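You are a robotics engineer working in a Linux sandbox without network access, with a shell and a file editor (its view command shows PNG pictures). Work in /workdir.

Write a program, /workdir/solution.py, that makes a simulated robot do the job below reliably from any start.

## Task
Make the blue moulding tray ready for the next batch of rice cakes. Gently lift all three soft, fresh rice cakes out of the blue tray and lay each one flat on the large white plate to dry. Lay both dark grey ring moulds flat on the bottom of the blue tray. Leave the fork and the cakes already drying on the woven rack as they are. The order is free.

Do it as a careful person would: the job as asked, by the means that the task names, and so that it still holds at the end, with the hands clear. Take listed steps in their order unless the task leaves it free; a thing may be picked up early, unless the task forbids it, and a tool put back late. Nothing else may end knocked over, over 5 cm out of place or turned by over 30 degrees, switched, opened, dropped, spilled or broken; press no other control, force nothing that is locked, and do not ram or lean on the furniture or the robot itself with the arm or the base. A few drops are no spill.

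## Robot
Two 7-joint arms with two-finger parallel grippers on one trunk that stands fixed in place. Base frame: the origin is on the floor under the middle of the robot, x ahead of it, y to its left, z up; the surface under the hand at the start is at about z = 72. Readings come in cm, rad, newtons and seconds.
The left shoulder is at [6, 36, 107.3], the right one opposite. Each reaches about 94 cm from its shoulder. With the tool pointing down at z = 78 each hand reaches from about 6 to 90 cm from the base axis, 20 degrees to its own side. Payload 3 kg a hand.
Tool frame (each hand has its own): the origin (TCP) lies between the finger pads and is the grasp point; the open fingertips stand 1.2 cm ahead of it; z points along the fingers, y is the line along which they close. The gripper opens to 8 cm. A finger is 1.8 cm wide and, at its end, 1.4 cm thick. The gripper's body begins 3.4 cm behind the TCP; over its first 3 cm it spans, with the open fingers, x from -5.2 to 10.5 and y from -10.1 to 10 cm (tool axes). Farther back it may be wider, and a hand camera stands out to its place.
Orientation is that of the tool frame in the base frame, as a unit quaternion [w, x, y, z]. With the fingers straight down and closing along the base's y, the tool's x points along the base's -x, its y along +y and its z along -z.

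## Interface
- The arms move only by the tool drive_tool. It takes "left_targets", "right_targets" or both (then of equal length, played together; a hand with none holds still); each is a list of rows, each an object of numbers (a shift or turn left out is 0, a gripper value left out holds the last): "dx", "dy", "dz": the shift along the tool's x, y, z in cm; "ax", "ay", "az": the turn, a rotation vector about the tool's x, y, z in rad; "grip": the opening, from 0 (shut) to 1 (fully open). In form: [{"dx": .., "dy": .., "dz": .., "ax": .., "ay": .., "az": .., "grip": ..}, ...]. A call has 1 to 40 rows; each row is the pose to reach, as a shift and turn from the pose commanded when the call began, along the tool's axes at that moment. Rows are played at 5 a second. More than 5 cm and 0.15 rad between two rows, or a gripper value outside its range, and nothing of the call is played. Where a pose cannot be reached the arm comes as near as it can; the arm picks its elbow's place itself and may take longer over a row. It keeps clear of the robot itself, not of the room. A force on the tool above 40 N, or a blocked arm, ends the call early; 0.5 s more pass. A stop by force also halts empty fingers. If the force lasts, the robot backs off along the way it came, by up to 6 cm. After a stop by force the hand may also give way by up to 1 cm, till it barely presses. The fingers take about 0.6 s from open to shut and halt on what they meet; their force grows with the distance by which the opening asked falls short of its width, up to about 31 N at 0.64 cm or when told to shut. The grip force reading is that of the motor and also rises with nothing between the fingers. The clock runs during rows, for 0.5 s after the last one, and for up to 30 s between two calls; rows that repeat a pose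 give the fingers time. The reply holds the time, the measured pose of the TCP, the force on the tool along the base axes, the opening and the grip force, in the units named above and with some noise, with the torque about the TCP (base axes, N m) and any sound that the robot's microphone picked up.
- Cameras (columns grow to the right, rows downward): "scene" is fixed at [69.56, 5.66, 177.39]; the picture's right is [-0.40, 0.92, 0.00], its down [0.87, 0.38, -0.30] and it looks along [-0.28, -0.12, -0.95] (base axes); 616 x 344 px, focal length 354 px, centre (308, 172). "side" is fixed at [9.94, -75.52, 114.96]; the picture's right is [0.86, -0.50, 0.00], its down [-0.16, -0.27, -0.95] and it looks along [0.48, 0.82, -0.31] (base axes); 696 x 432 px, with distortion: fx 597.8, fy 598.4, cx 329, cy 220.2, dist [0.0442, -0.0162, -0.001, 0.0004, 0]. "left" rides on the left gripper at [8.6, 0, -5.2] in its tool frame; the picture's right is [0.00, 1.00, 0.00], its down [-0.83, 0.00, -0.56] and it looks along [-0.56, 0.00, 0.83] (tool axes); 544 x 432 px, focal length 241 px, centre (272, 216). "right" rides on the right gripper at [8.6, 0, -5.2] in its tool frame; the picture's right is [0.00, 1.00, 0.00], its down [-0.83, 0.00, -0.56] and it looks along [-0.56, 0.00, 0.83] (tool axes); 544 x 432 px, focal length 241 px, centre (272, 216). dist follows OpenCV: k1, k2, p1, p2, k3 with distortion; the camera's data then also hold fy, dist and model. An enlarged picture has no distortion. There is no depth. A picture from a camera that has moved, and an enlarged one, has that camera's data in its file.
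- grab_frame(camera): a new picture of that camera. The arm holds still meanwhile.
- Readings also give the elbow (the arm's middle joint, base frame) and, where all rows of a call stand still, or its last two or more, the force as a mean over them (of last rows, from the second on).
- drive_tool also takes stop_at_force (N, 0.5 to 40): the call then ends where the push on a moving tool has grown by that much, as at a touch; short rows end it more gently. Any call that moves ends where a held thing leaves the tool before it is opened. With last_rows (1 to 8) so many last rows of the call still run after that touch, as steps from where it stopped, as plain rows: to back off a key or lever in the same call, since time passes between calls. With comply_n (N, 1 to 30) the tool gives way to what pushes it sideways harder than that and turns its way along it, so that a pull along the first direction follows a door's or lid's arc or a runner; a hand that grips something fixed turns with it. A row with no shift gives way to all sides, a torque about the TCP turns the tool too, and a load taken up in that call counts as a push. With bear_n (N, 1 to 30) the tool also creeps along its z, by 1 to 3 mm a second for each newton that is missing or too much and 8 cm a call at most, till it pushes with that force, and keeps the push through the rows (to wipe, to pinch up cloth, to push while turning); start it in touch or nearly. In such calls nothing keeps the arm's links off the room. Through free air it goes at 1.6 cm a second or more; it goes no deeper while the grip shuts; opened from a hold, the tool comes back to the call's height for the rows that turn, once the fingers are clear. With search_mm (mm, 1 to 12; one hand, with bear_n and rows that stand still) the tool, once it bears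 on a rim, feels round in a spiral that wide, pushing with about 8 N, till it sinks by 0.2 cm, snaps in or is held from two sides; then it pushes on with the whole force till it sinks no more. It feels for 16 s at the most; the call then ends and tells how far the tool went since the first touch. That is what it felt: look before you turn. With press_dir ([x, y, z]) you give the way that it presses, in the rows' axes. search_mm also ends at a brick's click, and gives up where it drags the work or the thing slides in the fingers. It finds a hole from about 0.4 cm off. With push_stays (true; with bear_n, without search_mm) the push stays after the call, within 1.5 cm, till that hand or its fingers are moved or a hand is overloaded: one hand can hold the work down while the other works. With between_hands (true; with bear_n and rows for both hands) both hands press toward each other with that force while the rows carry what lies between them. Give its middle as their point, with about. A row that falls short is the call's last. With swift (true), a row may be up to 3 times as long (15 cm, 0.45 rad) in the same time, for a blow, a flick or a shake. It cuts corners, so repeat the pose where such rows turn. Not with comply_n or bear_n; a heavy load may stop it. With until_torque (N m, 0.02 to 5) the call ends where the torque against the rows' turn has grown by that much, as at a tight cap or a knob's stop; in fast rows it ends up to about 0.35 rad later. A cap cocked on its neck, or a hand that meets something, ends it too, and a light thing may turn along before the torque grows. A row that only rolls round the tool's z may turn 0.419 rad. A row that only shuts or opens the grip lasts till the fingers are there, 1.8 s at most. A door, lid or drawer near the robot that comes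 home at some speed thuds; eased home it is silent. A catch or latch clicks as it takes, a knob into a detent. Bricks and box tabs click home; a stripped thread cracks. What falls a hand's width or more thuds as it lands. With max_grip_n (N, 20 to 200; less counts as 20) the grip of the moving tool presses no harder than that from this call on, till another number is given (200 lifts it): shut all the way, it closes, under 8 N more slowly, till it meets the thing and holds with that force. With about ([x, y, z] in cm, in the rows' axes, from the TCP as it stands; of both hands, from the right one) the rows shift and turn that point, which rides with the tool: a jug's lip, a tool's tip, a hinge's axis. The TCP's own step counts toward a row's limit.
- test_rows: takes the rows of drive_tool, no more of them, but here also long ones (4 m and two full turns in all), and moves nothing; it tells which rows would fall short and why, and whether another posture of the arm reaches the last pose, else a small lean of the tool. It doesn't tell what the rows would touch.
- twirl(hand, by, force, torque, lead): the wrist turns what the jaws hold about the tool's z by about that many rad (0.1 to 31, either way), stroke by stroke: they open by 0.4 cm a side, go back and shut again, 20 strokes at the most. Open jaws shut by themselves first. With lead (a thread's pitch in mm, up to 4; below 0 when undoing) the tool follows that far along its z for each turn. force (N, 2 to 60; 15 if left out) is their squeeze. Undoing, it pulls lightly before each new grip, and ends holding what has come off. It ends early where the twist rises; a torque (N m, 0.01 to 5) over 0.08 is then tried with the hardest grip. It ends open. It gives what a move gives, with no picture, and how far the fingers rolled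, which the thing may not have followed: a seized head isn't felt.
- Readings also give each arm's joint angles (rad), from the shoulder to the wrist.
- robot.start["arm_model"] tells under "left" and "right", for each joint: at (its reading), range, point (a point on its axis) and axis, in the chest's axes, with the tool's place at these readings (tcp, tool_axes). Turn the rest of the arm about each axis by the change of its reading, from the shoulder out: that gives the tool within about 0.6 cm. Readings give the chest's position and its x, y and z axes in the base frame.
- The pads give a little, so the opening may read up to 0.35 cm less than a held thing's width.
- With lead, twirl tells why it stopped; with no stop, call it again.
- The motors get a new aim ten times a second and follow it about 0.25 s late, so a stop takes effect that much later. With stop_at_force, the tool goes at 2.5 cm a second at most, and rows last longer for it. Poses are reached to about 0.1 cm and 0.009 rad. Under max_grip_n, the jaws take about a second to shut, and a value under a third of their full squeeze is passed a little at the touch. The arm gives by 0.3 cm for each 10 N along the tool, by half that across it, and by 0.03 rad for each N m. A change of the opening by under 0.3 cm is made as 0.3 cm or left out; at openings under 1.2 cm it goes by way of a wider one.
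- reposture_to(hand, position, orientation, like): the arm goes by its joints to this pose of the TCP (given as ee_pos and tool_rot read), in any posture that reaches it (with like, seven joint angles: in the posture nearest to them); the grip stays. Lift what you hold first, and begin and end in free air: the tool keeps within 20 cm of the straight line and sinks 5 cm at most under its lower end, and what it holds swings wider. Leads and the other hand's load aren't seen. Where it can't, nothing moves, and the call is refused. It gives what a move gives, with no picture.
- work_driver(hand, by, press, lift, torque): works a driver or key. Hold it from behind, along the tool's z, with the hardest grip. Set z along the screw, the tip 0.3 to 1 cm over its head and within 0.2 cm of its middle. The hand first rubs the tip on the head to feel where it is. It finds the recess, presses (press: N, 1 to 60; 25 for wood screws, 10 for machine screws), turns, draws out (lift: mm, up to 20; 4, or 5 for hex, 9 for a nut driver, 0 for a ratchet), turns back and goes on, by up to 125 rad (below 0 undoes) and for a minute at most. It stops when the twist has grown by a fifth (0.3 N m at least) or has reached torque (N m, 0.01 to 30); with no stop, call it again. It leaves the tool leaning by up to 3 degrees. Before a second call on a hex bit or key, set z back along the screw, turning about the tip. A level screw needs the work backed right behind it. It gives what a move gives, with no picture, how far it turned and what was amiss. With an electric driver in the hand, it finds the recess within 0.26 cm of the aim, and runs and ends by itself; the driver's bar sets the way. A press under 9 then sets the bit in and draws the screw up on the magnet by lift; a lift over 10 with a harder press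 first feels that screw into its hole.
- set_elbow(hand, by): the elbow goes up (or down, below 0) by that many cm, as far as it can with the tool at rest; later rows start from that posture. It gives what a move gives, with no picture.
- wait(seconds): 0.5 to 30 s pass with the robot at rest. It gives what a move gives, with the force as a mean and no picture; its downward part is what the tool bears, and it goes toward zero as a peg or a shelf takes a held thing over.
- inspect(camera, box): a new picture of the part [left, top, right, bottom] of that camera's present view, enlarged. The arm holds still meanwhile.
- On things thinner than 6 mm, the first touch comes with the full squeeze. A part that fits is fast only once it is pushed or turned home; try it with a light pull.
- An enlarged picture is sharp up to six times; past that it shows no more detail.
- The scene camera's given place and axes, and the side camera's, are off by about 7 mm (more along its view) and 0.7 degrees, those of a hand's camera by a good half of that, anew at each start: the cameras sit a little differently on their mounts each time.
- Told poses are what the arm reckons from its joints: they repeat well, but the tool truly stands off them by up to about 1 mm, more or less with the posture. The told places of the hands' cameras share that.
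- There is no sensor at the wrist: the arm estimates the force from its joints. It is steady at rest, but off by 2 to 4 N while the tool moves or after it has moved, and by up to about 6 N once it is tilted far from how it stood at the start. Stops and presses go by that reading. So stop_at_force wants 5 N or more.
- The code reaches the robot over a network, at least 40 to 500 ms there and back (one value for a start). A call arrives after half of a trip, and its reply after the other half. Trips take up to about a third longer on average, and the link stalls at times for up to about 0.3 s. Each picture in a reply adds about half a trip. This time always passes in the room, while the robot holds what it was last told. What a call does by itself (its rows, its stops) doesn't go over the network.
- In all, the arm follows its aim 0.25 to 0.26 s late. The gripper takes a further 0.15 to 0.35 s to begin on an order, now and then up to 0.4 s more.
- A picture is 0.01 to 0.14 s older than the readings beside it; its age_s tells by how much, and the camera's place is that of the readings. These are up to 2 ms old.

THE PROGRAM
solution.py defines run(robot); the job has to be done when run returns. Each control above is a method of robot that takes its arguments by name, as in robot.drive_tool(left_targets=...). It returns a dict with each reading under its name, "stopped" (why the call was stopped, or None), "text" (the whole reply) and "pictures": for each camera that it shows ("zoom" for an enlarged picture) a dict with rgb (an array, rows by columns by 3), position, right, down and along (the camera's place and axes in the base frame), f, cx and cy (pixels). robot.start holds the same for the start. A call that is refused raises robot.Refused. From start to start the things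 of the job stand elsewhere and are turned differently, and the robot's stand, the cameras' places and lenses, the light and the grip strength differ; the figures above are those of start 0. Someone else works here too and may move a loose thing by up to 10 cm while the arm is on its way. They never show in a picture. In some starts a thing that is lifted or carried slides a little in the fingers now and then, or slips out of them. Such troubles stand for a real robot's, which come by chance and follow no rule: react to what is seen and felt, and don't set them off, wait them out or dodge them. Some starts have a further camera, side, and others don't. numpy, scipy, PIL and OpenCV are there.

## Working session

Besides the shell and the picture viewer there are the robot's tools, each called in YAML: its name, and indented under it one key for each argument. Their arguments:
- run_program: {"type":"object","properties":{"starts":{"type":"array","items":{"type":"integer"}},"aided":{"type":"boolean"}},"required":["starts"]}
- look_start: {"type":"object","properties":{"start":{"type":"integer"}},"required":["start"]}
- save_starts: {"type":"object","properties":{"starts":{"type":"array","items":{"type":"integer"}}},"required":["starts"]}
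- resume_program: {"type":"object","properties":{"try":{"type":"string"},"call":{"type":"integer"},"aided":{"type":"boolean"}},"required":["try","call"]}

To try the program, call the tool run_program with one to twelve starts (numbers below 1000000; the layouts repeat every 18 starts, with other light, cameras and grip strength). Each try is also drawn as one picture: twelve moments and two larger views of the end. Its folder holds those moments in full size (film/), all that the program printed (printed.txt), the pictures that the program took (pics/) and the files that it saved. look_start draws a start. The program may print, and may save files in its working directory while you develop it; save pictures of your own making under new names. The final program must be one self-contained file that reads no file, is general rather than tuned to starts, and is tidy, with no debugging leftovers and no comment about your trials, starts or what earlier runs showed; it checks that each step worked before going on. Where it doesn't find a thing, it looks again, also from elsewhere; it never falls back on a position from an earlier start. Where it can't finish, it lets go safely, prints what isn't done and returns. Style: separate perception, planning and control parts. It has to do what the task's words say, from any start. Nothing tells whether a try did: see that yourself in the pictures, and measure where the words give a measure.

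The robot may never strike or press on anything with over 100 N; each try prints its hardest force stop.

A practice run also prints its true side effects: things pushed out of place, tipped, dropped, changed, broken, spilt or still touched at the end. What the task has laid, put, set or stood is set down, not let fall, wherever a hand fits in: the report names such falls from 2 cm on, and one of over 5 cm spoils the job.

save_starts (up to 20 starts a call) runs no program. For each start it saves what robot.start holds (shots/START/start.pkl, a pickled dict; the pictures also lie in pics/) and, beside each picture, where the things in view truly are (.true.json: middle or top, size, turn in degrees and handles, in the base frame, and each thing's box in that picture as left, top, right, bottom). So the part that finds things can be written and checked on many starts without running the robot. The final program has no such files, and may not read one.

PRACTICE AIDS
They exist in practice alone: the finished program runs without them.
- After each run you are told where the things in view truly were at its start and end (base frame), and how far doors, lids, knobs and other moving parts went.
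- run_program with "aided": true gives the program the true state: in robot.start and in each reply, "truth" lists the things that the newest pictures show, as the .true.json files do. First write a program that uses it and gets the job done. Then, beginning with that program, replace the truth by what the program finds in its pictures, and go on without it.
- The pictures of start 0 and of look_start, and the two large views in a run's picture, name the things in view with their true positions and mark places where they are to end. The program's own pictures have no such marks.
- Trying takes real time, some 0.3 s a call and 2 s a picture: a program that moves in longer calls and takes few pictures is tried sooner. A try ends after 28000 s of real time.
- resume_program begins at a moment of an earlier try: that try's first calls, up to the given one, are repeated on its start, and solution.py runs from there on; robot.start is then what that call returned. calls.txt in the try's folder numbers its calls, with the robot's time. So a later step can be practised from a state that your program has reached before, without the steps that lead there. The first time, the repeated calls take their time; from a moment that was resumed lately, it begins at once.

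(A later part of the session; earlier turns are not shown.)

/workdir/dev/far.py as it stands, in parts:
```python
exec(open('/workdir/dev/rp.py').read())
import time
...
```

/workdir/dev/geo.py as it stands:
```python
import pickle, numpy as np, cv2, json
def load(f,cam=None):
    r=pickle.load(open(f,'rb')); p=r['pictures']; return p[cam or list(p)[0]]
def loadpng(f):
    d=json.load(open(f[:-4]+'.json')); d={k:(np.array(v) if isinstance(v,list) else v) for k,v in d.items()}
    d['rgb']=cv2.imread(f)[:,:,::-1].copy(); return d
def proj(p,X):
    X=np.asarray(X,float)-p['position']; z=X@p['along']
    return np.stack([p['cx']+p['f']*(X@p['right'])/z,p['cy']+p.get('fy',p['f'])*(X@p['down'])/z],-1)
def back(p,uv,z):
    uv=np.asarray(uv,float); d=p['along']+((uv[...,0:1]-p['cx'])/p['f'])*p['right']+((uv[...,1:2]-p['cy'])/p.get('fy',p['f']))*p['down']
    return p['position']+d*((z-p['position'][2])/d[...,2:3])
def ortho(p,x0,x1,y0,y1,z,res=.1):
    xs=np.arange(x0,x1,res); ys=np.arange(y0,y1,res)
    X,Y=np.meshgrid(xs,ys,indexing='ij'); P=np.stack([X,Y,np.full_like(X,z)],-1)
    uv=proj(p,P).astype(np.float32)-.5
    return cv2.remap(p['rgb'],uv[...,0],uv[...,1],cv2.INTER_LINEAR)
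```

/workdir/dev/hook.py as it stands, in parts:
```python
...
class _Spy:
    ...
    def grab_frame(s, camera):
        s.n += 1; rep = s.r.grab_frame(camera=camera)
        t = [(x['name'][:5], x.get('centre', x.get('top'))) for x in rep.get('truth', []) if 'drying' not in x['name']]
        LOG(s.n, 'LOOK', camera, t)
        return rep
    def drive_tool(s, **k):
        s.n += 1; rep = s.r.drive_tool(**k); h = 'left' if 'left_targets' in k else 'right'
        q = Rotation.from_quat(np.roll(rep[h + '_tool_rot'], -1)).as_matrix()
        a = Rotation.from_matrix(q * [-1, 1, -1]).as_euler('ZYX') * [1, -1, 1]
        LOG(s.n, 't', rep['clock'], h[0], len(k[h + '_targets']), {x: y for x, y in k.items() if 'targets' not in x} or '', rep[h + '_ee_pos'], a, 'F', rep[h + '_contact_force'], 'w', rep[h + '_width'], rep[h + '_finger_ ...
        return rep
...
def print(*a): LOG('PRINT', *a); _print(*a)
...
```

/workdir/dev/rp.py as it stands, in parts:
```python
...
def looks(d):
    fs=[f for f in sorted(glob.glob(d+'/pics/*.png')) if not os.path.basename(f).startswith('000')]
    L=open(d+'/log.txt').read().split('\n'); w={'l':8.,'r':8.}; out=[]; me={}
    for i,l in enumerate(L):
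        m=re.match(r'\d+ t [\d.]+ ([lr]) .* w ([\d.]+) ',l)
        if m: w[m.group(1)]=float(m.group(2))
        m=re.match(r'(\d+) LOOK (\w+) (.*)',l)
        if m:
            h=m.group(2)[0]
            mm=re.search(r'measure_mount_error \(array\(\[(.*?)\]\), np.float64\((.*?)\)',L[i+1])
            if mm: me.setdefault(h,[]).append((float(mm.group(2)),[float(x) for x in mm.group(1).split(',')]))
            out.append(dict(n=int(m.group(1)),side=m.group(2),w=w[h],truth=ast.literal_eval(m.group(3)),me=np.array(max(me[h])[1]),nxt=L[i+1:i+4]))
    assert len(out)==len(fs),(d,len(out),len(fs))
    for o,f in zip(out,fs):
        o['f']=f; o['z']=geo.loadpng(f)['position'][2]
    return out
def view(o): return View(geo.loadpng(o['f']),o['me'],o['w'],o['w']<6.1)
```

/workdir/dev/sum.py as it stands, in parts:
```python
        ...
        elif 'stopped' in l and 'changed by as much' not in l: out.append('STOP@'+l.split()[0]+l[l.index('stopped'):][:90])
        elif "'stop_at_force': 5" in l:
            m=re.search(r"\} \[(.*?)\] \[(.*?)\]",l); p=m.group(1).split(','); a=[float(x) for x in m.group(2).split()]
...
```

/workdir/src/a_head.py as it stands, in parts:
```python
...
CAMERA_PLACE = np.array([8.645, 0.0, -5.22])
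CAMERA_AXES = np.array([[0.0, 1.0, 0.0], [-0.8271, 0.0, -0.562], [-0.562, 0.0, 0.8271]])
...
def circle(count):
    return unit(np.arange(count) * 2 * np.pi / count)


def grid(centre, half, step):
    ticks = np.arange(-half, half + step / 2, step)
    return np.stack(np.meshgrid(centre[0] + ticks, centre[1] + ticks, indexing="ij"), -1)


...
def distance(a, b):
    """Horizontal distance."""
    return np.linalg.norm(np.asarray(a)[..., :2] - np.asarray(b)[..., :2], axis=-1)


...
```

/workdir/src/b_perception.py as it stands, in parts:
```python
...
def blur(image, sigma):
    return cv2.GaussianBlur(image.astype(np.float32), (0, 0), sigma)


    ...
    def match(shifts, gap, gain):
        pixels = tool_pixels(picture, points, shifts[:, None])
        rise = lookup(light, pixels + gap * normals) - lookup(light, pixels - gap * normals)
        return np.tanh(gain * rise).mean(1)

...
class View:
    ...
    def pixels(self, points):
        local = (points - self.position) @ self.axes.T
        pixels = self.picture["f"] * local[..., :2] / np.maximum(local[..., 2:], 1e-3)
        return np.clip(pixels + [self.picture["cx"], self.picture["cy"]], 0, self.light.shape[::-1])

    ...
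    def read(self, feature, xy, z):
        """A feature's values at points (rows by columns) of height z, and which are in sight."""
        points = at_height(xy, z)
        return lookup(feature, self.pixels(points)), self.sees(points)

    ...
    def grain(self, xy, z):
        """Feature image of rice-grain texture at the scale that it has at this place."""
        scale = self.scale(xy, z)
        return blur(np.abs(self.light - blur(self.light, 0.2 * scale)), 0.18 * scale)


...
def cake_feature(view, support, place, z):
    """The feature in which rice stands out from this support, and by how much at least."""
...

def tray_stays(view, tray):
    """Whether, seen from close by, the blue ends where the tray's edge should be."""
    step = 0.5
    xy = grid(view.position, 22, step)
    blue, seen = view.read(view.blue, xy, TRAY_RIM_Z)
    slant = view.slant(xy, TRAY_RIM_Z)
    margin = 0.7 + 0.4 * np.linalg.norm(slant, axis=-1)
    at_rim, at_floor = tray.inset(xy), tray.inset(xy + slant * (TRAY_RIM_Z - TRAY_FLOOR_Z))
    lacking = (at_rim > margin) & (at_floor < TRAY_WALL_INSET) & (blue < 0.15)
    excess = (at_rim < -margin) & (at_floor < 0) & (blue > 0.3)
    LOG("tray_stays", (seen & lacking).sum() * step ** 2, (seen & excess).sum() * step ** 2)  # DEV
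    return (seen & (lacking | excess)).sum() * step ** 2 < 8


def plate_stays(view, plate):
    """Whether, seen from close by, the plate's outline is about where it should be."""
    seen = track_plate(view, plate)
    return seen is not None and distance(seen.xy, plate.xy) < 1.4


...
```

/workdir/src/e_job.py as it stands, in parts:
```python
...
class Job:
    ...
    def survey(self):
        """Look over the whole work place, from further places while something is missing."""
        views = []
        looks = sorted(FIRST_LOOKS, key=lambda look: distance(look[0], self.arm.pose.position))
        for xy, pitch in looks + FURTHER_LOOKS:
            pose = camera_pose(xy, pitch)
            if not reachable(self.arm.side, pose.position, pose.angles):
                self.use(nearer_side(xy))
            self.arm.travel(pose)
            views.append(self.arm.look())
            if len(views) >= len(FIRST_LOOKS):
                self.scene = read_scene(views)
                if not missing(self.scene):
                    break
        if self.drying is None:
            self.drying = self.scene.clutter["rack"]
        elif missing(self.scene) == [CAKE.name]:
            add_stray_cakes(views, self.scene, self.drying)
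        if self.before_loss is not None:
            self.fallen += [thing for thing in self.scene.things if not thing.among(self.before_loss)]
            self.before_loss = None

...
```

run_program:
  starts: [54,55,56,57,58,60]
  aided: true

```text
start 54: the program ran to its end; ended at 479 s after 238 calls; force stops 0; side effects: ring was dropped, not set down; ring mould was let fall 6 cm into its place; picture: runs/016_start54/film.png
truly, at the start (base frame, cm): fresh rice cake middle [33.3, -3.2, 73.0]; dinner plate middle [65.2, -6.1, 73.2], turned -171.0 degrees; fresh rice cake middle [39.4, -5.2, 73.0]; fresh rice cake middle [38.7, 5.1, 73.0]; ring mould middle [57.8, 18.1, 72.6], turned 65.0 degrees; blue tray top [33.8, 2.1, 72.3], turned -89.0 degrees; ring mould middle [69.0, 18.6, 72.6], turned -34.0 degrees; drying rice cake middle [49.4, 29.3, 72.7], turned -82.0 degrees; drying rice cake middle [55.7, 28.1, 72.7], turned 67.0 degrees; drying rice cake middle [43.5, 30.5, 72.8], turned 43.0 degrees; drying rice cake middle [49.2, 35.1, 72.7], turned 144.0 degrees; drying rice cake middle [55.6, 34.0, 72.7], turned -154.0 degrees; drying rice cake middle [62.0, 28.6, 72.7], turned 154.0 degrees; drying rice cake middle [37.6, 29.7, 72.7], turned 112.0 degrees; drying rice cake middle [44.0, 36.1, 72.7], turned -156.0 degrees; drying rice cake middle [62.1, 34.2, 72.7], turned -110.0 degrees
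truly, at the end (base frame, cm): fresh rice cake middle [68.4, -5.9, 73.3]; dinner plate middle [65.2, -6.1, 73.2], turned -171.0 degrees; fresh rice cake middle [62.9, -8.4, 73.3]; fresh rice cake middle [63.2, -2.2, 73.3]; ring mould middle [38.7, 9.7, 72.9], turned 92.0 degrees; blue tray top [33.9, 2.0, 72.3], turned -89.0 degrees; ring mould middle [33.7, -8.2, 72.9], turned 44.0 degrees; drying rice cake middle [44.0, 46.9, 72.7], turned -128.0 degrees; drying rice cake middle [43.4, 41.4, 72.7], turned 30.0 degrees; drying rice cake middle [50.0, 46.6, 72.8], turned 173.0 degrees; drying rice cake middle [49.0, 41.0, 72.7], turned -48.0 degrees; drying rice cake middle [37.6, 47.1, 72.7], turned -136.0 degrees; drying rice cake middle [44.2, 52.9, 72.7], turned 74.0 degrees; drying rice cake middle [36.9, 41.4, 72.7], turned -90.0 degrees; drying rice cake middle [44.0, 36.1, 72.7], turned -156.0 degrees; drying rice cake middle [50.8, 52.8, 72.7], turned -121.0 degrees
Looking again: the rice cake slipped out of the hand.
Looking again: the rice cake slipped out of the hand.
Looking again: the ring mould slipped out of the hand.
Looking again: the ring mould slipped out of the hand.
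Done: the cakes lie on the plate and the rings in the tray.

start 55: the program ran to its end; ended at 671 s after 308 calls; force stops 0; side effects: none; picture: runs/016_start55/film.png
truly, at the start (base frame, cm): fresh rice cake middle [33.3, -13.2, 73.0]; dinner plate middle [75.1, -11.8, 73.5], turned 4.0 degrees; fresh rice cake middle [39.4, -15.2, 73.0]; fresh rice cake middle [38.7, -4.9, 73.0]; ring mould middle [53.8, -2.3, 72.6], turned 61.0 degrees; blue tray top [33.8, -8.0, 72.3], turned -89.0 degrees; ring mould middle [74.9, 10.2, 72.8], turned -97.0 degrees; drying rice cake middle [55.7, 18.1, 72.7], turned 67.0 degrees; drying rice cake middle [62.0, 18.6, 72.7], turned 154.0 degrees; drying rice cake middle [55.6, 24.0, 72.7], turned -154.0 degrees; stained tin lid middle [64.8, -39.8, 65.7], turned -88.0 degrees; drying rice cake middle [49.4, 19.3, 72.7], turned -82.0 degrees; drying rice cake middle [62.1, 24.2, 72.7], turned -110.0 degrees; drying rice cake middle [49.2, 25.1, 72.7], turned 144.0 degrees; drying rice cake middle [67.4, 18.7, 72.8], turned -113.0 degrees; drying rice cake middle [67.3, 23.9, 72.8], turned -97.0 degrees
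truly, at the end (base frame, cm): fresh rice cake middle [78.8, -12.0, 73.6]; dinner plate middle [75.1, -11.8, 73.5], turned 4.0 degrees; fresh rice cake middle [72.8, -8.1, 73.4]; fresh rice cake middle [72.6, -14.3, 73.5]; ring mould middle [38.3, -2.8, 72.9], turned 60.0 degrees; blue tray top [33.9, -8.0, 72.3], turned -89.0 degrees; ring mould middle [33.8, -17.7, 72.9], turned -157.0 degrees; drying rice cake middle [44.2, 42.9, 72.7], turned 74.0 degrees; drying rice cake middle [42.7, 48.6, 72.8], turned 8.0 degrees; drying rice cake middle [49.1, 48.5, 72.8], turned -76.0 degrees; drying rice cake middle [50.9, 42.8, 72.7], turned -121.0 degrees; drying rice cake middle [38.1, 43.2, 72.7], turned -101.0 degrees; drying rice cake middle [44.0, 36.9, 72.7], turned -128.0 degrees; drying rice cake middle [43.4, 53.9, 72.7], turned -162.0 degrees; drying rice cake middle [36.4, 48.6, 72.7], turned 80.0 degrees; drying rice cake middle [50.0, 36.6, 72.8], turned 173.0 degrees
Looking again: the rice cake slipped out of the hand.
Looking again: the rice cake slipped out of the hand.
Looking again: the rice cake is not where it was.
Looking again: the rice cake is not where it was.
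Looking again: the ring mould slipped out of the hand.
Looking again: the ring mould slipped out of the hand.
Done: the cakes lie on the plate and the rings in the tray.

start 56: the program ran to its end; ended at 1166 s after 506 calls; force stops 0; side effects: fresh cake was dropped, not set down; fresh cake was dropped, not set down; ring was dropped, not set down; fresh rice cake was let fall 6 cm into its place; fresh rice cake was let fall 6 cm into its place; ring mould was let fall 7 cm into its place; picture: runs/016_start56/film.png
truly, at the start (base frame, cm): fresh rice cake middle [34.6, -6.7, 73.1]; dinner plate middle [77.3, -8.7, 73.5], turned 166.0 degrees; fresh rice cake middle [28.6, -4.7, 73.0]; fresh rice cake middle [29.4, -15.1, 73.2]; ring mould middle [59.0, 13.2, 72.6], turned 149.0 degrees; blue tray top [34.2, -11.9, 72.5], turned 92.0 degrees; ring mould middle [71.8, 13.5, 72.6], turned -8.0 degrees; drying rice cake middle [55.7, 23.1, 72.7], turned 67.0 degrees; drying rice cake middle [62.0, 23.6, 72.7], turned 154.0 degrees; drying rice cake middle [67.4, 23.7, 72.8], turned -113.0 degrees; drying rice cake middle [55.6, 29.0, 72.7], turned -154.0 degrees; drying rice cake middle [62.1, 29.2, 72.7], turned -110.0 degrees; drying rice cake middle [49.4, 24.3, 72.7], turned -82.0 degrees; drying rice cake middle [67.3, 28.9, 72.8], turned -97.0 degrees; drying rice cake middle [72.7, 23.7, 72.8], turned 64.0 degrees; drying rice cake middle [49.2, 30.1, 72.7], turned 144.0 degrees
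truly, at the end (base frame, cm): fresh rice cake middle [49.0, -8.5, 72.7]; dinner plate middle [77.3, -8.7, 73.5], turned 166.0 degrees; fresh rice cake middle [71.4, -11.0, 73.5]; fresh rice cake middle [77.9, -5.3, 73.6]; ring mould middle [29.2, -16.7, 73.1], turned 149.0 degrees; blue tray top [34.4, -11.7, 72.5], turned 92.0 degrees; ring mould middle [42.5, 0.9, 72.9], turned -22.0 degrees; drying rice cake middle [44.2, 47.9, 72.7], turned 74.0 degrees; drying rice cake middle [44.0, 41.9, 72.7], turned -128.0 degrees; drying rice cake middle [50.0, 41.6, 72.8], turned 173.0 degrees; drying rice cake middle [50.9, 47.8, 72.7], turned -121.0 degrees; drying rice cake middle [38.1, 48.2, 72.7], turned -101.0 degrees; drying rice cake middle [37.6, 42.1, 72.7], turned -136.0 degrees; drying rice cake middle [42.7, 53.6, 72.8], turned 8.0 degrees; drying rice cake middle [43.4, 36.4, 72.7], turned 30.0 degrees; drying rice cake middle [49.1, 53.5, 72.8], turned -76.0 degrees
Looking again: the rice cake is not where it was laid.
Looking again: the rice cake did not come up with the hand.
Looking again: the rice cake did not come up with the hand.
Looking again: the rice cake slipped out of the hand.
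Looking again: the rice cake is not where it was.
Looking again: the rice cake is not where it was.
Looking again: the rice cake is not where it was.
Looking again: the rice cake is not where it was.
Looking again: the ring mould slipped out of the hand.
Looking again: the ring mould slipped out of the hand.
Looking again: the hand met something on its way down.
Looking again: the hand met something on its way down.
Looking again: the hand met something on its way down.
Looking again: the hand met something on its way down.
Looking again: no way to take a ring mould.
Not done: a rice cake does not lie well in the plate; a rice cake does not lie well in the plate; a ring mould does not lie well in the tray.

start 57: the program ran to its end; ended at 909 s after 403 calls; force stops 0; side effects: fresh cake tipped; picture: runs/016_start57/film.png
truly, at the start (base frame, cm): fresh rice cake middle [38.3, -8.2, 73.0]; dinner plate middle [74.3, -12.0, 73.4], turned 34.0 degrees; fresh rice cake middle [44.4, -10.2, 73.0]; fresh rice cake middle [43.7, 0.1, 73.0]; ring mould middle [66.1, 12.5, 72.6], turned 147.0 degrees; blue tray top [38.8, -3.0, 72.3], turned -89.0 degrees; ring mould middle [79.6, 13.2, 72.8], turned -127.0 degrees; drying rice cake middle [60.7, 23.1, 72.7], turned 67.0 degrees; drying rice cake middle [54.4, 24.3, 72.7], turned -82.0 degrees; drying rice cake middle [67.0, 23.6, 72.7], turned 154.0 degrees; drying rice cake middle [60.6, 29.0, 72.7], turned -154.0 degrees; drying rice cake middle [54.2, 30.0, 72.7], turned 144.0 degrees; drying rice cake middle [48.5, 25.5, 72.8], turned 43.0 degrees; drying rice cake middle [67.1, 29.2, 72.7], turned -110.0 degrees; drying rice cake middle [72.4, 23.7, 72.8], turned -113.0 degrees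; drying rice cake middle [49.0, 31.1, 72.7], turned -156.0 degrees
truly, at the end (base frame, cm): fresh rice cake middle [56.4, -8.0, 72.7]; dinner plate middle [74.3, -12.0, 73.4], turned 34.0 degrees; fresh rice cake middle [72.3, -8.5, 73.4]; fresh rice cake middle [78.2, -11.8, 73.5]; ring mould middle [43.9, 2.3, 72.9], turned 148.0 degrees; blue tray top [38.9, -3.0, 72.3], turned -89.0 degrees; ring mould middle [43.6, -7.8, 72.9], turned -127.0 degrees; drying rice cake middle [43.1, 48.2, 72.7], turned -101.0 degrees; drying rice cake middle [42.6, 42.1, 72.7], turned -136.0 degrees; drying rice cake middle [49.2, 47.9, 72.7], turned 74.0 degrees; drying rice cake middle [49.0, 41.9, 72.7], turned -128.0 degrees; drying rice cake middle [37.0, 47.1, 72.7], turned -151.0 degrees; drying rice cake middle [47.7, 53.6, 72.8], turned 8.0 degrees; drying rice cake middle [41.9, 36.4, 72.7], turned -90.0 degrees; drying rice cake middle [41.4, 53.5, 72.7], turned 80.0 degrees; drying rice cake middle [36.3, 40.8, 72.8], turned -41.0 degrees
Looking again: the rice cake is not where it was laid.
Looking again: the rice cake is not where it was laid.
Looking again: the rice cake did not come up with the hand.
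Looking again: the rice cake did not come up with the hand.
Looking again: the rice cake did not come up with the hand.
Looking again: the rice cake did not come up with the hand.
Looking again: the rice cake did not come up with the hand.
Not done: a rice cake does not lie well in the plate.

start 58: the program ran to its end; ended at 622 s after 286 calls; force stops 0; side effects: fresh cake was dropped, not set down; fresh cake was dropped, not set down; fresh rice cake was let fall 7 cm into its place; fresh rice cake was let fall 6 cm into its place; picture: runs/016_start58/film.png
truly, at the start (base frame, cm): fresh rice cake middle [38.3, -3.2, 73.0]; dinner plate middle [76.9, -5.1, 73.4], turned -105.0 degrees; fresh rice cake middle [44.4, -5.2, 73.0]; fresh rice cake middle [43.7, 5.1, 73.0]; ring mould middle [59.6, 18.1, 72.6], turned -129.0 degrees; blue tray top [38.9, 2.0, 72.3], turned -89.0 degrees; ring mould middle [77.4, 18.0, 72.6], turned -71.0 degrees; drying rice cake middle [60.7, 28.1, 72.7], turned 67.0 degrees; drying rice cake middle [54.4, 29.3, 72.7], turned -82.0 degrees; drying rice cake middle [60.6, 34.0, 72.7], turned -154.0 degrees; drying rice cake middle [54.2, 35.0, 72.7], turned 144.0 degrees; drying rice cake middle [67.0, 28.6, 72.7], turned 154.0 degrees; drying rice cake middle [48.5, 30.5, 72.8], turned 43.0 degrees; drying rice cake middle [67.1, 34.2, 72.7], turned -110.0 degrees; drying rice cake middle [49.0, 36.1, 72.7], turned -156.0 degrees; drying rice cake middle [60.3, 40.2, 72.7], turned -164.0 degrees
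truly, at the end (base frame, cm): fresh rice cake middle [55.3, -2.4, 72.7]; dinner plate middle [76.9, -5.1, 73.4], turned -105.0 degrees; fresh rice cake middle [44.4, -5.3, 73.0]; fresh rice cake middle [62.8, 1.5, 72.7]; ring mould middle [59.6, 18.1, 72.6], turned -129.0 degrees; blue tray top [38.8, 2.1, 72.3], turned -89.0 degrees; ring mould middle [77.4, 18.0, 72.6], turned -71.0 degrees; drying rice cake middle [42.6, 47.1, 72.7], turned -136.0 degrees; drying rice cake middle [49.0, 46.9, 72.7], turned -128.0 degrees; drying rice cake middle [48.4, 41.4, 72.7], turned 30.0 degrees; drying rice cake middle [41.9, 41.4, 72.7], turned -90.0 degrees; drying rice cake middle [43.1, 53.2, 72.7], turned -101.0 degrees; drying rice cake middle [49.2, 52.9, 72.7], turned 74.0 degrees; drying rice cake middle [36.3, 45.8, 72.8], turned -41.0 degrees; drying rice cake middle [43.6, 35.9, 72.7], turned -108.0 degrees; drying rice cake middle [49.0, 36.1, 72.7], turned -156.0 degrees
Looking again: the rice cake is not where it was laid.
Looking again: the rice cake is not where it was laid.
Looking again: the rice cake is not where it was.
Looking again: the rice cake is not where it was.
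Looking again: the rice cake could not be brought to the plate.
Looking again: the rice cake did not come up with the hand.
Looking again: the rice cake could not be brought to the plate.
Stopped: row 1 steps farther than a row can; nothing moved.
Not done: a rice cake does not lie well in the plate; a rice cake does not lie well in the plate; a rice cake does not lie well in the plate; a ring mould does not lie well in the tray; a ring mould does not lie well in the tray.

start 60: the program ran to its end; ended at 522 s after 279 calls; force stops 0; side effects: none; picture: runs/016_start60/film.png
truly, at the start (base frame, cm): fresh rice cake middle [33.3, -13.2, 73.0]; dinner plate middle [69.9, -15.5, 73.4], turned 49.0 degrees; fresh rice cake middle [39.4, -15.2, 73.0]; fresh rice cake middle [38.7, -4.9, 73.0]; ring mould middle [60.5, 9.3, 72.6], turned -169.0 degrees; blue tray top [33.8, -8.0, 72.3], turned -89.0 degrees; ring mould middle [69.6, 9.1, 72.6], turned 162.0 degrees; drying rice cake middle [55.7, 18.1, 72.7], turned 67.0 degrees; drying rice cake middle [49.4, 19.3, 72.7], turned -82.0 degrees; drying rice cake middle [55.6, 24.0, 72.7], turned -154.0 degrees; drying rice cake middle [49.2, 25.1, 72.7], turned 144.0 degrees; drying rice cake middle [62.0, 18.6, 72.7], turned 154.0 degrees; drying rice cake middle [43.5, 20.5, 72.8], turned 43.0 degrees; drying rice cake middle [62.1, 24.2, 72.7], turned -110.0 degrees; drying rice cake middle [44.0, 26.1, 72.7], turned -156.0 degrees; drying rice cake middle [55.3, 30.2, 72.7], turned -164.0 degrees
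truly, at the end (base frame, cm): fresh rice cake middle [67.2, -15.8, 73.4]; dinner plate middle [70.8, -16.0, 73.4], turned 48.0 degrees; fresh rice cake middle [74.3, -15.9, 73.5]; fresh rice cake middle [70.8, -20.6, 73.4]; ring mould middle [38.7, -2.8, 72.9], turned -25.0 degrees; blue tray top [33.9, -7.9, 72.3], turned -89.0 degrees; ring mould middle [39.0, -12.8, 72.9], turned 163.0 degrees; drying rice cake middle [44.2, 42.9, 72.7], turned 74.0 degrees; drying rice cake middle [42.7, 48.6, 72.8], turned 8.0 degrees; drying rice cake middle [49.1, 48.5, 72.8], turned -76.0 degrees; drying rice cake middle [50.9, 42.8, 72.7], turned -121.0 degrees; drying rice cake middle [38.1, 43.2, 72.7], turned -101.0 degrees; drying rice cake middle [44.0, 36.9, 72.7], turned -128.0 degrees; drying rice cake middle [36.4, 48.6, 72.7], turned 80.0 degrees; drying rice cake middle [43.4, 53.9, 72.7], turned -162.0 degrees; drying rice cake middle [50.0, 36.6, 72.8], turned 173.0 degrees
Looking again: the rice cake is not where it was laid.
Looking again: the rice cake is not where it was laid.
Looking again: the rice cake did not come up with the hand.
Looking again: the ring mould slipped out of the hand.
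Looking again: the ring mould slipped out of the hand.
Done: the cakes lie on the plate and the rings in the tray.
```

```bash
cd /workdir && cat > dev/tr.py <<'E'
"""trace: python3 dev/tr.py RUN START [from to]"""
import sys,re,ast,glob
d=glob.glob(f'runs/{sys.argv[1]}_start{sys.argv[2]}')[0]
lo,hi=(int(sys.argv[3]),int(sys.argv[4])) if len(sys.argv)>3 else (0,9999)
n=0; last={}
for l in open(d+'/log.txt').read().split('\n'):
    m=re.match(r'(\d+) ',l)
    if m: n=int(m.group(1))
    show=lo<=n<=hi
    if ' LOOK ' in l:
        t=ast.literal_eval(l[l.index('['):]); cur=[(a,tuple(b)) for a,b in t if a[:4] in('fres','ring','dinn','fork') or (a=='blue ' and b[2]<73)]
        new=[(a[:2],b) for a,b in cur if not any(a==x and max(abs(p-q) for p,q in zip(b,y))<0.35 for x,y in last)]
        last=list(last)+cur if not isinstance(last,dict) else cur
        last=last[-40:]
        if show and new: print(n,'LOOK',*['%s%s'%(a,list(b)) for a,b in new])
    elif not show: continue
    elif l.startswith('PRINT'): print(n,l)
    elif 'read_scene' in l: print(n,'scene',' '.join('%s/%s%s%s'%(a[:3],b[:2],re.sub(r'\s+',' ',c),e) for a,b,c,e in re.findall(r"\('(\w+)', '(\w+)', '(.*?)', ([\d.]+)\)",l) if not (a=='ring' and b=='rack' and '-r' not in sys.argv)))
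    elif 'observe' in l: print(n,re.sub(r"['\s]+",' ',l))
    elif l.startswith(('grain','NCC','tray_stays')): print(n,l)
    elif 'plate_stays' in l: print(n,l[:24])
    elif "'stop_at_force': 5" in l or 'stopped' in l: print(re.sub(r" t .*?\} "," down ",l)[:95], 'STOP' if 'stopped' in l else '')
E
python3 dev/tr.py 016 57 0 175
```

```text
3 LOOK fr[38.3, -8.2, 73.0] di[74.3, -12.0, 73.4] fr[44.4, -10.2, 73.0] fr[43.7, 0.1, 73.0] ri[66.1, 12.5, 72.6] bl[38.8, -3.0, 72.3] ri[79.6, 13.2, 72.8]
5 LOOK fo[35.1, 3.0, 72.9]
5 scene ric/tr[43.49 0.01]1.0 ric/tr[ 44.35 -10.23]1.0 ric/tr[38.31 -8.08]1.0
7  observe tray [( rice , tray , [38.21 -8.12] , 1.0), ( rice , tray , [43.44 0.04] , 0.98), ( rice , tray , [ 44.38 -10.28] , 0.96)] 477
11 down [43.48, -0.01, 73.55] [ 0.01 -0.   -0.  ] F [0.6, 0.5, 1.6] w 6.41 0.0 stopped in row 1 STOP
15 LOOK fr[43.6, 0.1, 74.0]
17 LOOK fr[43.6, 0.1, 74.6]
17 grain 0.1614
17 NCC 0.94 [-2  0]
18 PRINT FAULT rice cake 0.06 [45.45 -0.74 80.78]
22 LOOK fr[45.6, -0.5, 73.0]
22 grain 0.0201
22    plate_stays (np.True_
22  observe plate [] 0
25 down [77.94, -11.8, 74.54] [-0. -0. -0.] F [0.2, 0.2, 1.8] w 4.03 0.1   
30  observe plate [] 0
30 PRINT Looking again: the rice cake is not where it was laid.
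34 scene ric/tr[ 44.36 -10.2 ]1.0 ric/tr[38.33 -8.05]1.0 ric/tr[45.43 -0.67]1.0
36  observe tray [( rice , tray , [45.34 -0.64] , 1.0), ( rice , tray , [ 44.32 -10.22] , 0.96), ( rice , tray , [38.21 -8.05] , 0.81)] 502
40 down [45.29, -0.58, 73.54] [-0.    0.01  0.  ] F [-0.2, 0.3, 2.7] w 6.41 0.1 stopped in row  STOP
44 LOOK fr[45.6, -0.6, 74.0]
46 LOOK fr[45.6, -0.6, 74.6]
46 grain 0.1633
46 NCC 0.96 [-1  0]
48 LOOK fr[78.2, -11.8, 79.9]
48 grain 0.1644
48    plate_stays (np.True_
48  observe plate [] 0
51 down [78.01, -11.79, 74.51] [-0.   -0.   -0.01] F [0.7, 0.7, 1.1] w 4.1 0.3   
56 LOOK fr[78.2, -11.8, 73.5]
56  observe plate [( rice , plate , [ 78.13 -11.75] , 1.0)] 0
60 scene ric/tr[38.3 -8.06]1.0 ric/tr[ 44.36 -10.2 ]1.0 ric/pl[ 78.04 -12.14]0.9
62  observe tray [( rice , tray , [38.3 -8.19] , 1.0), ( rice , tray , [ 44.46 -10.37] , 0.98)] 509
66 down [38.3, -8.19, 73.54] [-1.05 -0.    0.  ] F [0.9, 0.6, 2.4] w 6.41 0.3 stopped in row 12 STOP
71 LOOK fr[38.3, -8.1, 74.1]
73 LOOK fr[38.3, -8.2, 74.7]
73 grain 0.0791
73 NCC 0.94 [-1  0]
74 PRINT FAULT rice cake 0.66 [60.71 -8.45 80.78]
78 LOOK fr[56.3, -7.7, 72.9]
78 grain 0.0275
78    plate_stays (np.True_
78  observe plate [] 0
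81 down [72.41, -8.6, 74.46] [-1.05  0.01 -0.  ] F [0.5, -0.2, 1.2] w 3.92 0.0   
86  observe plate [( rice , plate , [ 78.23 -12.1 ] , 0.94)] 0
86 PRINT Looking again: the rice cake is not where it was laid.
90 scene ric/tr[ 44.39 -10.17]1.0 ric/pl[ 78.03 -12.17]0.94
92 scene ric/tr[ 44.39 -10.17]1.0 ric/pl[ 78.07 -11.83]0.98
94 scene ric/tr[ 44.33 -10.16]1.0 ric/pl[ 77.66 -12.19]0.69
96 scene ric/tr[ 44.46 -10.19]1.0 ric/pl[ 78.24 -12.09]0.9
98 scene ric/tr[ 44.4 -10.24]1.0 ric/pl[ 78.24 -12.09]0.9
101 scene ric/tr[ 44.4 -10.24]1.0 ric/pl[ 77.96 -11.43]0.71
103 scene ric/tr[44.59 -9.87]1.0 ric/pl[ 78.24 -11.92]0.71
106  observe rack [( rice , rack , [57.83 -7.95] , 0.75)] 28424
110 down [57.81, -7.98, 73.25] [-0. -0.  0.] F [0.2, 0.2, 1.7] w 6.41 0.1 stopped in row 12 (ri STOP
116 grain 0.1124
116 NCC 0.78 [-12   2]
117 down [57.83, -7.93, 73.45] [-0.01 -0.    0.  ] F [0.1, 0.6, 3.1] w 4.1 0.1   
121 PRINT Looking again: the rice cake did not come up with the hand.
125 scene ric/tr[ 44.36 -10.17]1.0 ric/pl[ 78.08 -12.06]0.9
127 scene ric/tr[ 44.36 -10.17]1.0 ric/pl[ 78.21 -11.81]0.96
129 scene ric/tr[ 44.32 -10.15]1.0 ric/pl[ 78. -12.21]0.77
131 scene ric/tr[ 44.47 -10.14]1.0 ric/pl[ 78.03 -12.13]0.88
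133 scene ric/tr[ 44.38 -10.27]1.0 ric/pl[ 78.03 -12.13]0.88
136 scene ric/tr[ 44.38 -10.27]1.0 ric/pl[ 77.88 -11.4 ]0.81
138 scene ric/tr[44.57 -9.92]1.0 ric/pl[ 78.2 -11.91]0.92
141  observe tray [( rice , tray , [ 44.47 -10.28] , 1.0)] 501
145 down [44.36, -10.28, 73.62] [-0.6  0.1 -0. ] F [0.4, 0.3, 0.8] w 6.41 0.1 stopped in row 12 STOP
149 LOOK fr[44.4, -10.2, 73.8]
151 LOOK fr[44.4, -10.3, 74.4]
151 grain 0.1151
151 NCC 0.85 [-3  0]
153 LOOK fr[72.4, -8.5, 79.7]
153 grain 0.0904
153    plate_stays (np.True_
153  observe plate [] 0
156 down [72.29, -8.49, 74.64] [-1.05  0.1   0.  ] F [1.1, -0.5, 0.7] w 4.1 0.4   
161 LOOK fr[72.3, -8.5, 73.4]
161  observe plate [( rice , plate , [72.28 -8.34] , 0.94), ( rice , plate , [ 78.24 -12.16] , 0.92)] 0
165 scene ric/pl[ 78.04 -12.1 ]0.83 ric/pl[72.27 -8.64]0.77
167 scene ric/pl[ 78.22 -11.86]1.0 ric/pl[72.23 -8.36]0.92
169 scene ric/pl[72.15 -8.62]0.79 ric/pl[ 77.84 -12.09]0.77
171 scene ric/pl[72.48 -8.51]1.0 ric/pl[ 78.18 -12.05]0.88
173 scene ric/pl[72.48 -8.51]1.0 ric/pl[ 78.18 -12.05]0.88
```

```bash
cd /workdir && cat > dev/sh.py <<'E'
"""show looks: python3 dev/sh.py COLS SCALE RUN:START:n,n ..."""
exec(open('/workdir/dev/rp.py').read())
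import cv2
cols,scale=int(sys.argv[1]),float(sys.argv[2]); ims=[]
for a in sys.argv[3:]:
    r,s,ns=a.split(':'); L={o['n']:o for o in looks(f'/workdir/runs/{r}_start{s}')}
    for n in ns.split(','):
        o=L[int(n)]; v=view(o); im=np.ascontiguousarray(v.picture['rgb'][...,::-1])
        for name,c in o['truth']:
            if name[:4] in('fres','ring'):
                p=v.pixels(np.array(c,float)); cv2.circle(im,(int(p[0]),int(p[1])),2,(0,0,255),-1)
        cv2.putText(im,f'{s}:{n}',(5,20),0,0.6,(0,255,255),2); ims.append(im)
while len(ims)%cols: ims.append(ims[0]*0)
cv2.imwrite('/tmp/o.png',cv2.resize(np.vstack([np.hstack(ims[i:i+cols]) for i in range(0,len(ims),cols)]),None,fx=scale,fy=scale))
E
python3 dev/sh.py 3 0.95 016:57:22,78,88,90,106,116
```

```text
(no output)
```

View /tmp/o.png

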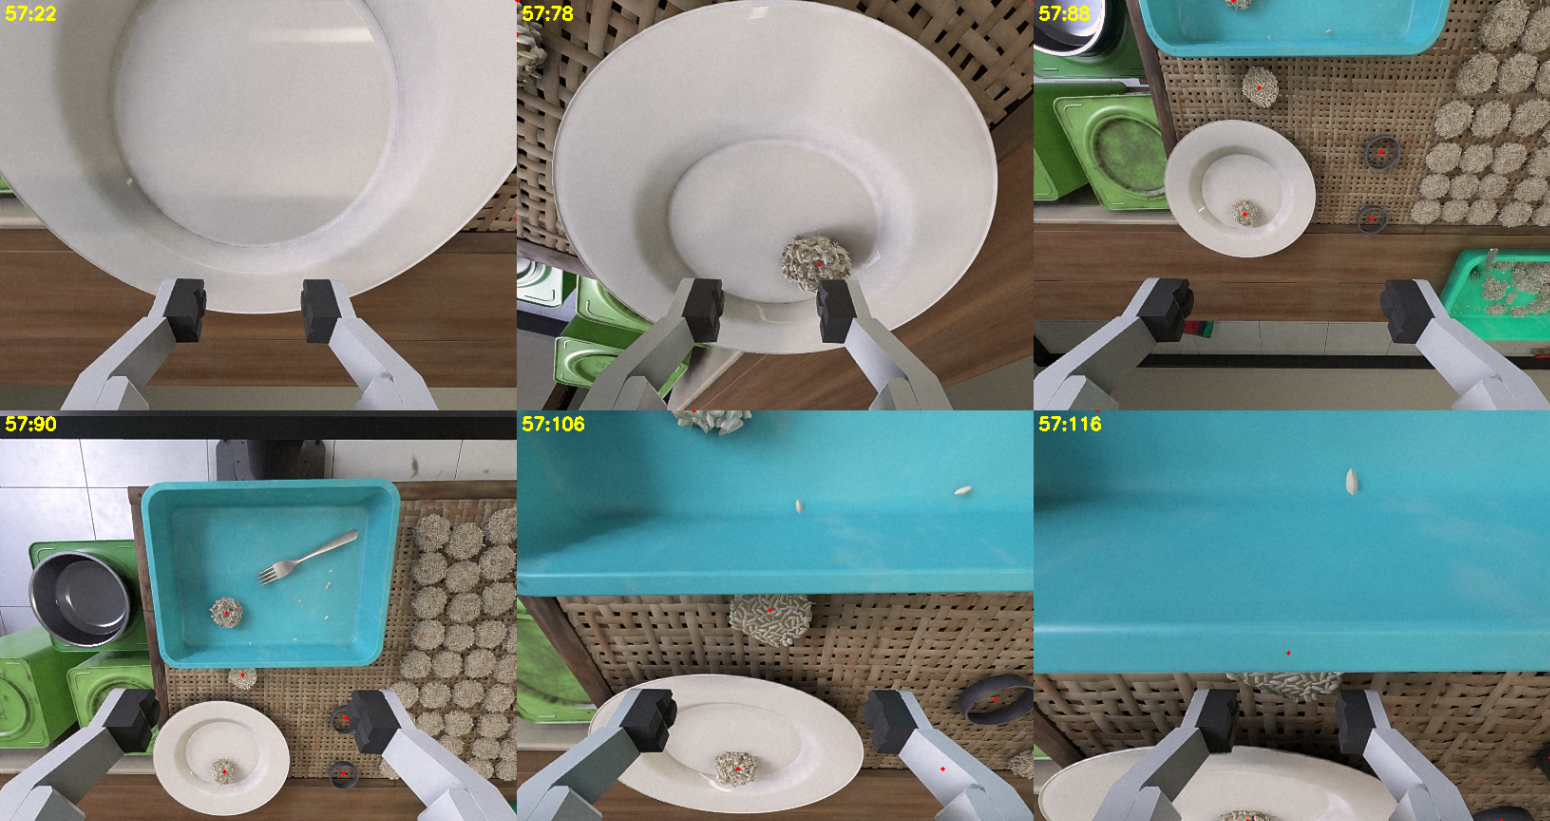

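```bash
cd /workdir && cat > /tmp/t.py <<'E'
import glob,re,ast,numpy as np
np.set_printoptions(precision=1,suppress=True)
for d in sorted(glob.glob('runs/00[89]_start*')+glob.glob('runs/01[012]_start*')):
    L=open(d+'/log.txt').read().split('\n'); out=[]; p=None; plates=[];trays=[]
    for l in L:
        m=re.match(r'\d+ t [\d.]+ [lr] .*?\[([-\d., ]+)\] \[(.*?)\] F .* w ([\d.]+) ',l)
        if m: p=np.array(ast.literal_eval(m.group(1))); w=float(m.group(3))
        m=re.match(r'\d+ LOOK \w+ (.*)',l)
        if m:
            T=ast.literal_eval(m.group(1))
            for a,c in T:
                if a[:4] in('fres','ring') and c[2]>77: out.append('%s%s'%(a[0],np.array(c)-p))
                if a[:4]=='dinn': plates.append(c)
    pl=np.array(plates)
    print(d[5:],' '.join(out).replace('  ',' '),'PLATE %.1f'%np.linalg.norm(pl[0]-pl[-1]))
E
python3 /tmp/t.py
```

```text
008_start19 f[ 0.2 -0.1 -1.2] f[-0. -0.1 -0.8] PLATE 0.0
008_start20 f[-0.2 0.2 -0.8] f[ 0. -0.1 -0.9] PLATE 0.1
008_start21 f[ 0.2 0. -1.3] f[-0.1 0. -0.7] PLATE 0.4
008_start22 f[-0.  0.1 -1.5] f[ 0.1 -0.1 -0.8] f[ 0.1 0.2 -1.1] PLATE 0.0
008_start24 f[ 0.2 -0.1 -1.2] f[ 0.2 0.2 -0.9] f[ 0.3 0.1 -1. ] PLATE 0.1
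008_start25 f[ 0.1 -0.1 -1.1] f[-0. -0.1 -0.7] PLATE 0.1
008_start26 f[-0. 0. -1.] f[-0.3 -0.4 -0.8] PLATE 0.0
008_start28 f[ 0.2 -0.1 -1.2] f[-0. -0.1 -0.8] f[ 0.2 0.1 -1. ] PLATE 0.1Traceback (most recent call last):
  File "/tmp/t.py", line 4, in <module>
    L=open(d+'/log.txt').read().split('\n'); out=[]; p=None; plates=[];trays=[]
      ~~~~^^^^^^^^^^^^^^
FileNotFoundError: [Errno 2] No such file or directory: 'runs/009_start19/log.txt'
```

```bash
cd /workdir && cat > solution.py <<'E'
import numpy as np
def run(robot):
    def cake(rep):
        p=np.array(robot.start['right_ee_pos'])
        t=min((x for x in rep['truth'] if x['name'].startswith('fresh')),key=lambda x:np.linalg.norm(np.array(x['centre'])[:2]-p[:2]))
        return t['centre']
    def drive(rows,**k):
        r=robot.drive_tool(right_targets=rows,**k); print('  ',r['right_ee_pos'],r['right_width'],r['right_finger_force']); return r
    for w in (4.35,3.92):
        drive([{'grip':w/8}])
    drive([{'dz':-z} for z in (0.1,0.35,0.7,1.0,1.2)])
    print(' up',cake(robot.grab_frame(camera='right')))
    drive([{'dz':z} for z in (0.1,0.35,0.7,1.0,1.2)])
    drive([{'grip':1}])
    drive([{'dz':-z} for z in (1,2,4,6,8)])
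E
```

```text
(no output)
```

resume_program:
  try: "012_start49"
  call: 11
  aided: true

```text
start 49: the program ran to its end; ended at 33 s after 7 calls; force stops 0; side effects: none; picture: runs/017_start49/film.png
truly, at the start (base frame, cm): fresh rice cake middle [32.1, -4.2, 73.3]; dinner plate middle [76.2, -8.3, 73.4], turned 105.0 degrees; fresh rice cake middle [30.1, -10.3, 73.3]; fresh rice cake middle [40.9, -9.2, 73.2]; ring mould middle [50.9, 16.9, 72.6], turned -179.0 degrees; blue tray top [37.7, -4.5, 72.5], turned -177.0 degrees; ring mould middle [67.2, 14.0, 72.6], turned 80.0 degrees; drying rice cake middle [67.0, 23.6, 72.7], turned 154.0 degrees; drying rice cake middle [60.7, 23.1, 72.7], turned 67.0 degrees; drying rice cake middle [72.4, 23.7, 72.8], turned -113.0 degrees; drying rice cake middle [67.1, 29.2, 72.7], turned -110.0 degrees; drying rice cake middle [60.6, 29.0, 72.7], turned -154.0 degrees; drying rice cake middle [54.4, 24.3, 72.7], turned -82.0 degrees; drying rice cake middle [72.3, 28.9, 72.8], turned -97.0 degrees; drying rice cake middle [77.7, 23.7, 72.8], turned 64.0 degrees; drying rice cake middle [54.2, 30.0, 72.7], turned 144.0 degrees
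truly, at the end (base frame, cm): fresh rice cake middle [31.9, -4.1, 73.3]; dinner plate middle [76.2, -8.3, 73.4], turned 105.0 degrees; fresh rice cake middle [30.0, -10.2, 73.3]; fresh rice cake middle [40.9, -9.2, 73.2]; ring mould middle [50.9, 16.9, 72.6], turned -179.0 degrees; blue tray top [37.6, -4.5, 72.5], turned -177.0 degrees; ring mould middle [67.2, 14.0, 72.6], turned 80.0 degrees; blue moulding tray middle [37.6, -4.5, 74.8], turned -177.0 degrees; fork middle [43.5, -0.5, 73.0], turned -152.0 degrees; drying rice cake middle [31.3, 23.0, 72.8], turned 130.0 degrees; drying rice cake middle [36.9, 23.7, 72.7], turned 157.0 degrees; drying rice cake middle [42.6, 24.7, 72.7], turned 112.0 degrees; drying rice cake middle [43.1, 48.2, 72.7], turned -101.0 degrees; drying rice cake middle [42.6, 42.1, 72.7], turned -136.0 degrees; drying rice cake middle [49.0, 41.9, 72.7], turned -128.0 degrees; drying rice cake middle [49.2, 47.9, 72.7], turned 74.0 degrees
   [32.27, -4.12, 73.86] 4.31 0.1
   [32.27, -4.12, 73.86] 4.02 0.5
   [32.23, -4.11, 75.03] 3.83 0.7
 up [32.1, -4.3, 74.3]
   [32.2, -4.09, 73.86] 3.83 0.3
   [32.21, -4.09, 73.87] 8.0 0.2
   [32.22, -4.15, 81.89] 8.0 0.0
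```

```bash
cd /workdir && sed -i "s/glob.glob('runs\/00\[89\]_start\*')+//" /tmp/t.py && python3 /tmp/t.py
```

```text
010_start36 f[ 0.  0. -0.9] f[ 0.2 -0.2 -0.8] f[-0.1 -0. -1.1] r[-0.2 -0. -0.7] r[-0.2 -0. -0.7] PLATE 0.0
010_start37 f[ 0.1 0.2 -0.9] f[ 0.2 0.2 -0.8] f[-0.1 0.1 -0.8] f[-0.1 0.1 -1.1] r[-0.2 0. -0.8] r[-0.4 0.1 -0.9] PLATE 5.7
010_start38 f[-0.1 -0.4 -1. ] f[-0.1 0.1 -0.9] f[ 0.2 0. -1.2] r[-0.2 -0. -0.7] r[-0.2 -0.1 -0.8] PLATE 0.0
010_start39 f[ 0.2 0.2 -0.8] f[-0.1 -0. -0.8] f[-0. -0. -1.1] r[-0.2 -0. -0.8] r[-0.4 0. -0.8] PLATE 0.0
010_start40 f[ 0.1 0.3 -1.1] f[ 0.1 0.3 -1.1] f[ 0.1 -0.2 -1.2] f[ 0.  0.1 -0.8] f[-0.2 -0. -1.1] r[-0.2 0. -0.8] r[-0.2 -0.1 -0.8] PLATE 0.0
010_start41 f[ 0.5 0.1 -0.9] f[ 0.4 -0.2 -0.6] r[-0.2 -0. -0.8] r[-0.2 -0. -0.8] PLATE 0.0
011_start42 f[ 0.3 0. -0.8] f[ 0. -0. -0.7] f[ 0.  0. -1.1] r[-0.2 -0.1 -0.8] r[ 0.3 -0. -0.8] PLATE 0.0
011_start43 f[ 0.1 0.1 -0.9] f[ 0. -0.1 -0.8] f[-0.1 -0.1 -1.1] r[-0.3 -0. -0.8] r[-0.3 -0. -0.9] r[-0.3 -0.2 -0.8] r[-0.3 0. -0.8] r[-0.3 -0. -0.8] r[-0.3 0. -0.8] r[-0.3 0. -0.8] r[-0.3 0. -0.8] PLATE 0.0
011_start44 f[-0. -0.1 -0.8] f[-0. -0.2 -0.8] f[ 0.2 0.1 -1.1] r[-0.1 0.2 -0.8] r[-0.4 0.3 -0.9] PLATE 0.0
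011_start45 f[ 0.4 0. -0.7] f[ 0.1 -0.2 -0.6] f[ 0. -0.2 -1. ] r[-0.3 0.2 -0.8] r[-0.2 -0. -0.8] PLATE 0.0
011_start46 f[ 0. 0. -1.] f[-0.1 0. -0.8] f[-0.1 -0.2 -1.2] r[-0.2 0. -0.8] r[-0.1 -0. -0.8] r[-0.1 0. -0.9] PLATE 0.0
011_start47 f[ 0.5 -0. -1. ] f[ 0.1 0. -0.8] f[ 0.1 -0.1 -1.1] r[-0.2 -0. -0.8] r[-0.3 0.1 -0.8] PLATE 0.0
011_start59 f[ 0.4 0.3 -0.7] f[ 0.4 -0. -0.6] f[ 0.3 0. -1.1] r[-0.1 -0. -0.7] r[ 0. -0. -0.8] PLATE 0.0
012_start48 f[-0.1 -0.3 -0.8] f[-0.  0. -0.8] f[ 0. -0. -1.1] r[-0.2 -0. -0.8] r[-0.2 0. -0.8] PLATE 0.0
012_start49 f[ 0.1 -0.1 -0.9] f[-0.1 0.1 -1. ] f[-0.1 -0.2 -1.1] r[-0.1 0.3 -0.8] r[-0.2 0.1 -0.8] PLATE 0.0
012_start50 f[ 0.1 -0. -1. ] f[-0. -0. -0.7] f[ 0. -0.1 -1.1] r[-0.2 0. -0.8] r[-0.2 0. -0.7] PLATE 0.0
012_start51 f[-0.  0.1 -0.9] f[-0.1 0.1 -0.8] f[-0. -0.1 -1. ] r[-0. -0. -0.8] r[-0.2 -0. -0.8] PLATE 0.0
012_start52 f[ 0.1 0.1 -0.9] f[ 0.2 0.1 -0.9] f[ 0.2 0. -0.9] f[ 0.1 -0. -0.7] f[-0. -0.1 -1. ] r[-0.3 -0. -0.8] r[-0.  0.3 -1. ] PLATE 5.7
012_start53 f[ 0.3 0.1 -0.9] f[ 0.  0. -0.8] f[-0.1 -0.1 -1. ] r[-0.1 0.1 -0.9] r[-0.1 -0.1 -0.8] PLATE 0.0
```

```bash
cd /workdir && cat > /tmp/t.py <<'E'
exec(open('dev/rp.py').read())
import cv2
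def shape(v,c,support):
    xy=np.array(c[:2]); z=c[2]
    f,con=cake_feature(v,support,xy,z) if support=='tray' else (-blur(v.cool,1.5)*8+np.log(v.grain(xy,z)+0.004),1)
    g=grid(xy,3.3,0.03); im,seen=v.read(v.picture['rgb'],g,z); return im
rows=[]
for d in ['012_start48','012_start49','012_start50','012_start51','011_start46']:
    L=looks('runs/'+d); pre=[];post=[]
    for o in L:
        if o['z']<100 and o['w']>7.8:
            v=view(o); tcp=v.position-(CAMERA_AXES@CAMERA_PLACE)@v.axes
            c=min((c for n,c in o['truth'] if n=='fresh'),key=lambda c:distance(c,tcp),default=None)
            if c is not None and distance(c,tcp)<1.2: (pre if c[0]<55 else post).append(shape(v,c,'tray'))
    rows.append(np.hstack(pre[-3:]+post))
im=np.vstack(rows)[...,::-1].copy()
for i in range(len(rows)):
    for j in range(6): cv2.circle(im,(110+221*j,110+221*i),round(2.5/0.03),(0,0,255),1)
cv2.imwrite('/tmp/o.png',im)
E
python3 /tmp/t.py
```

```text
(no output)
```

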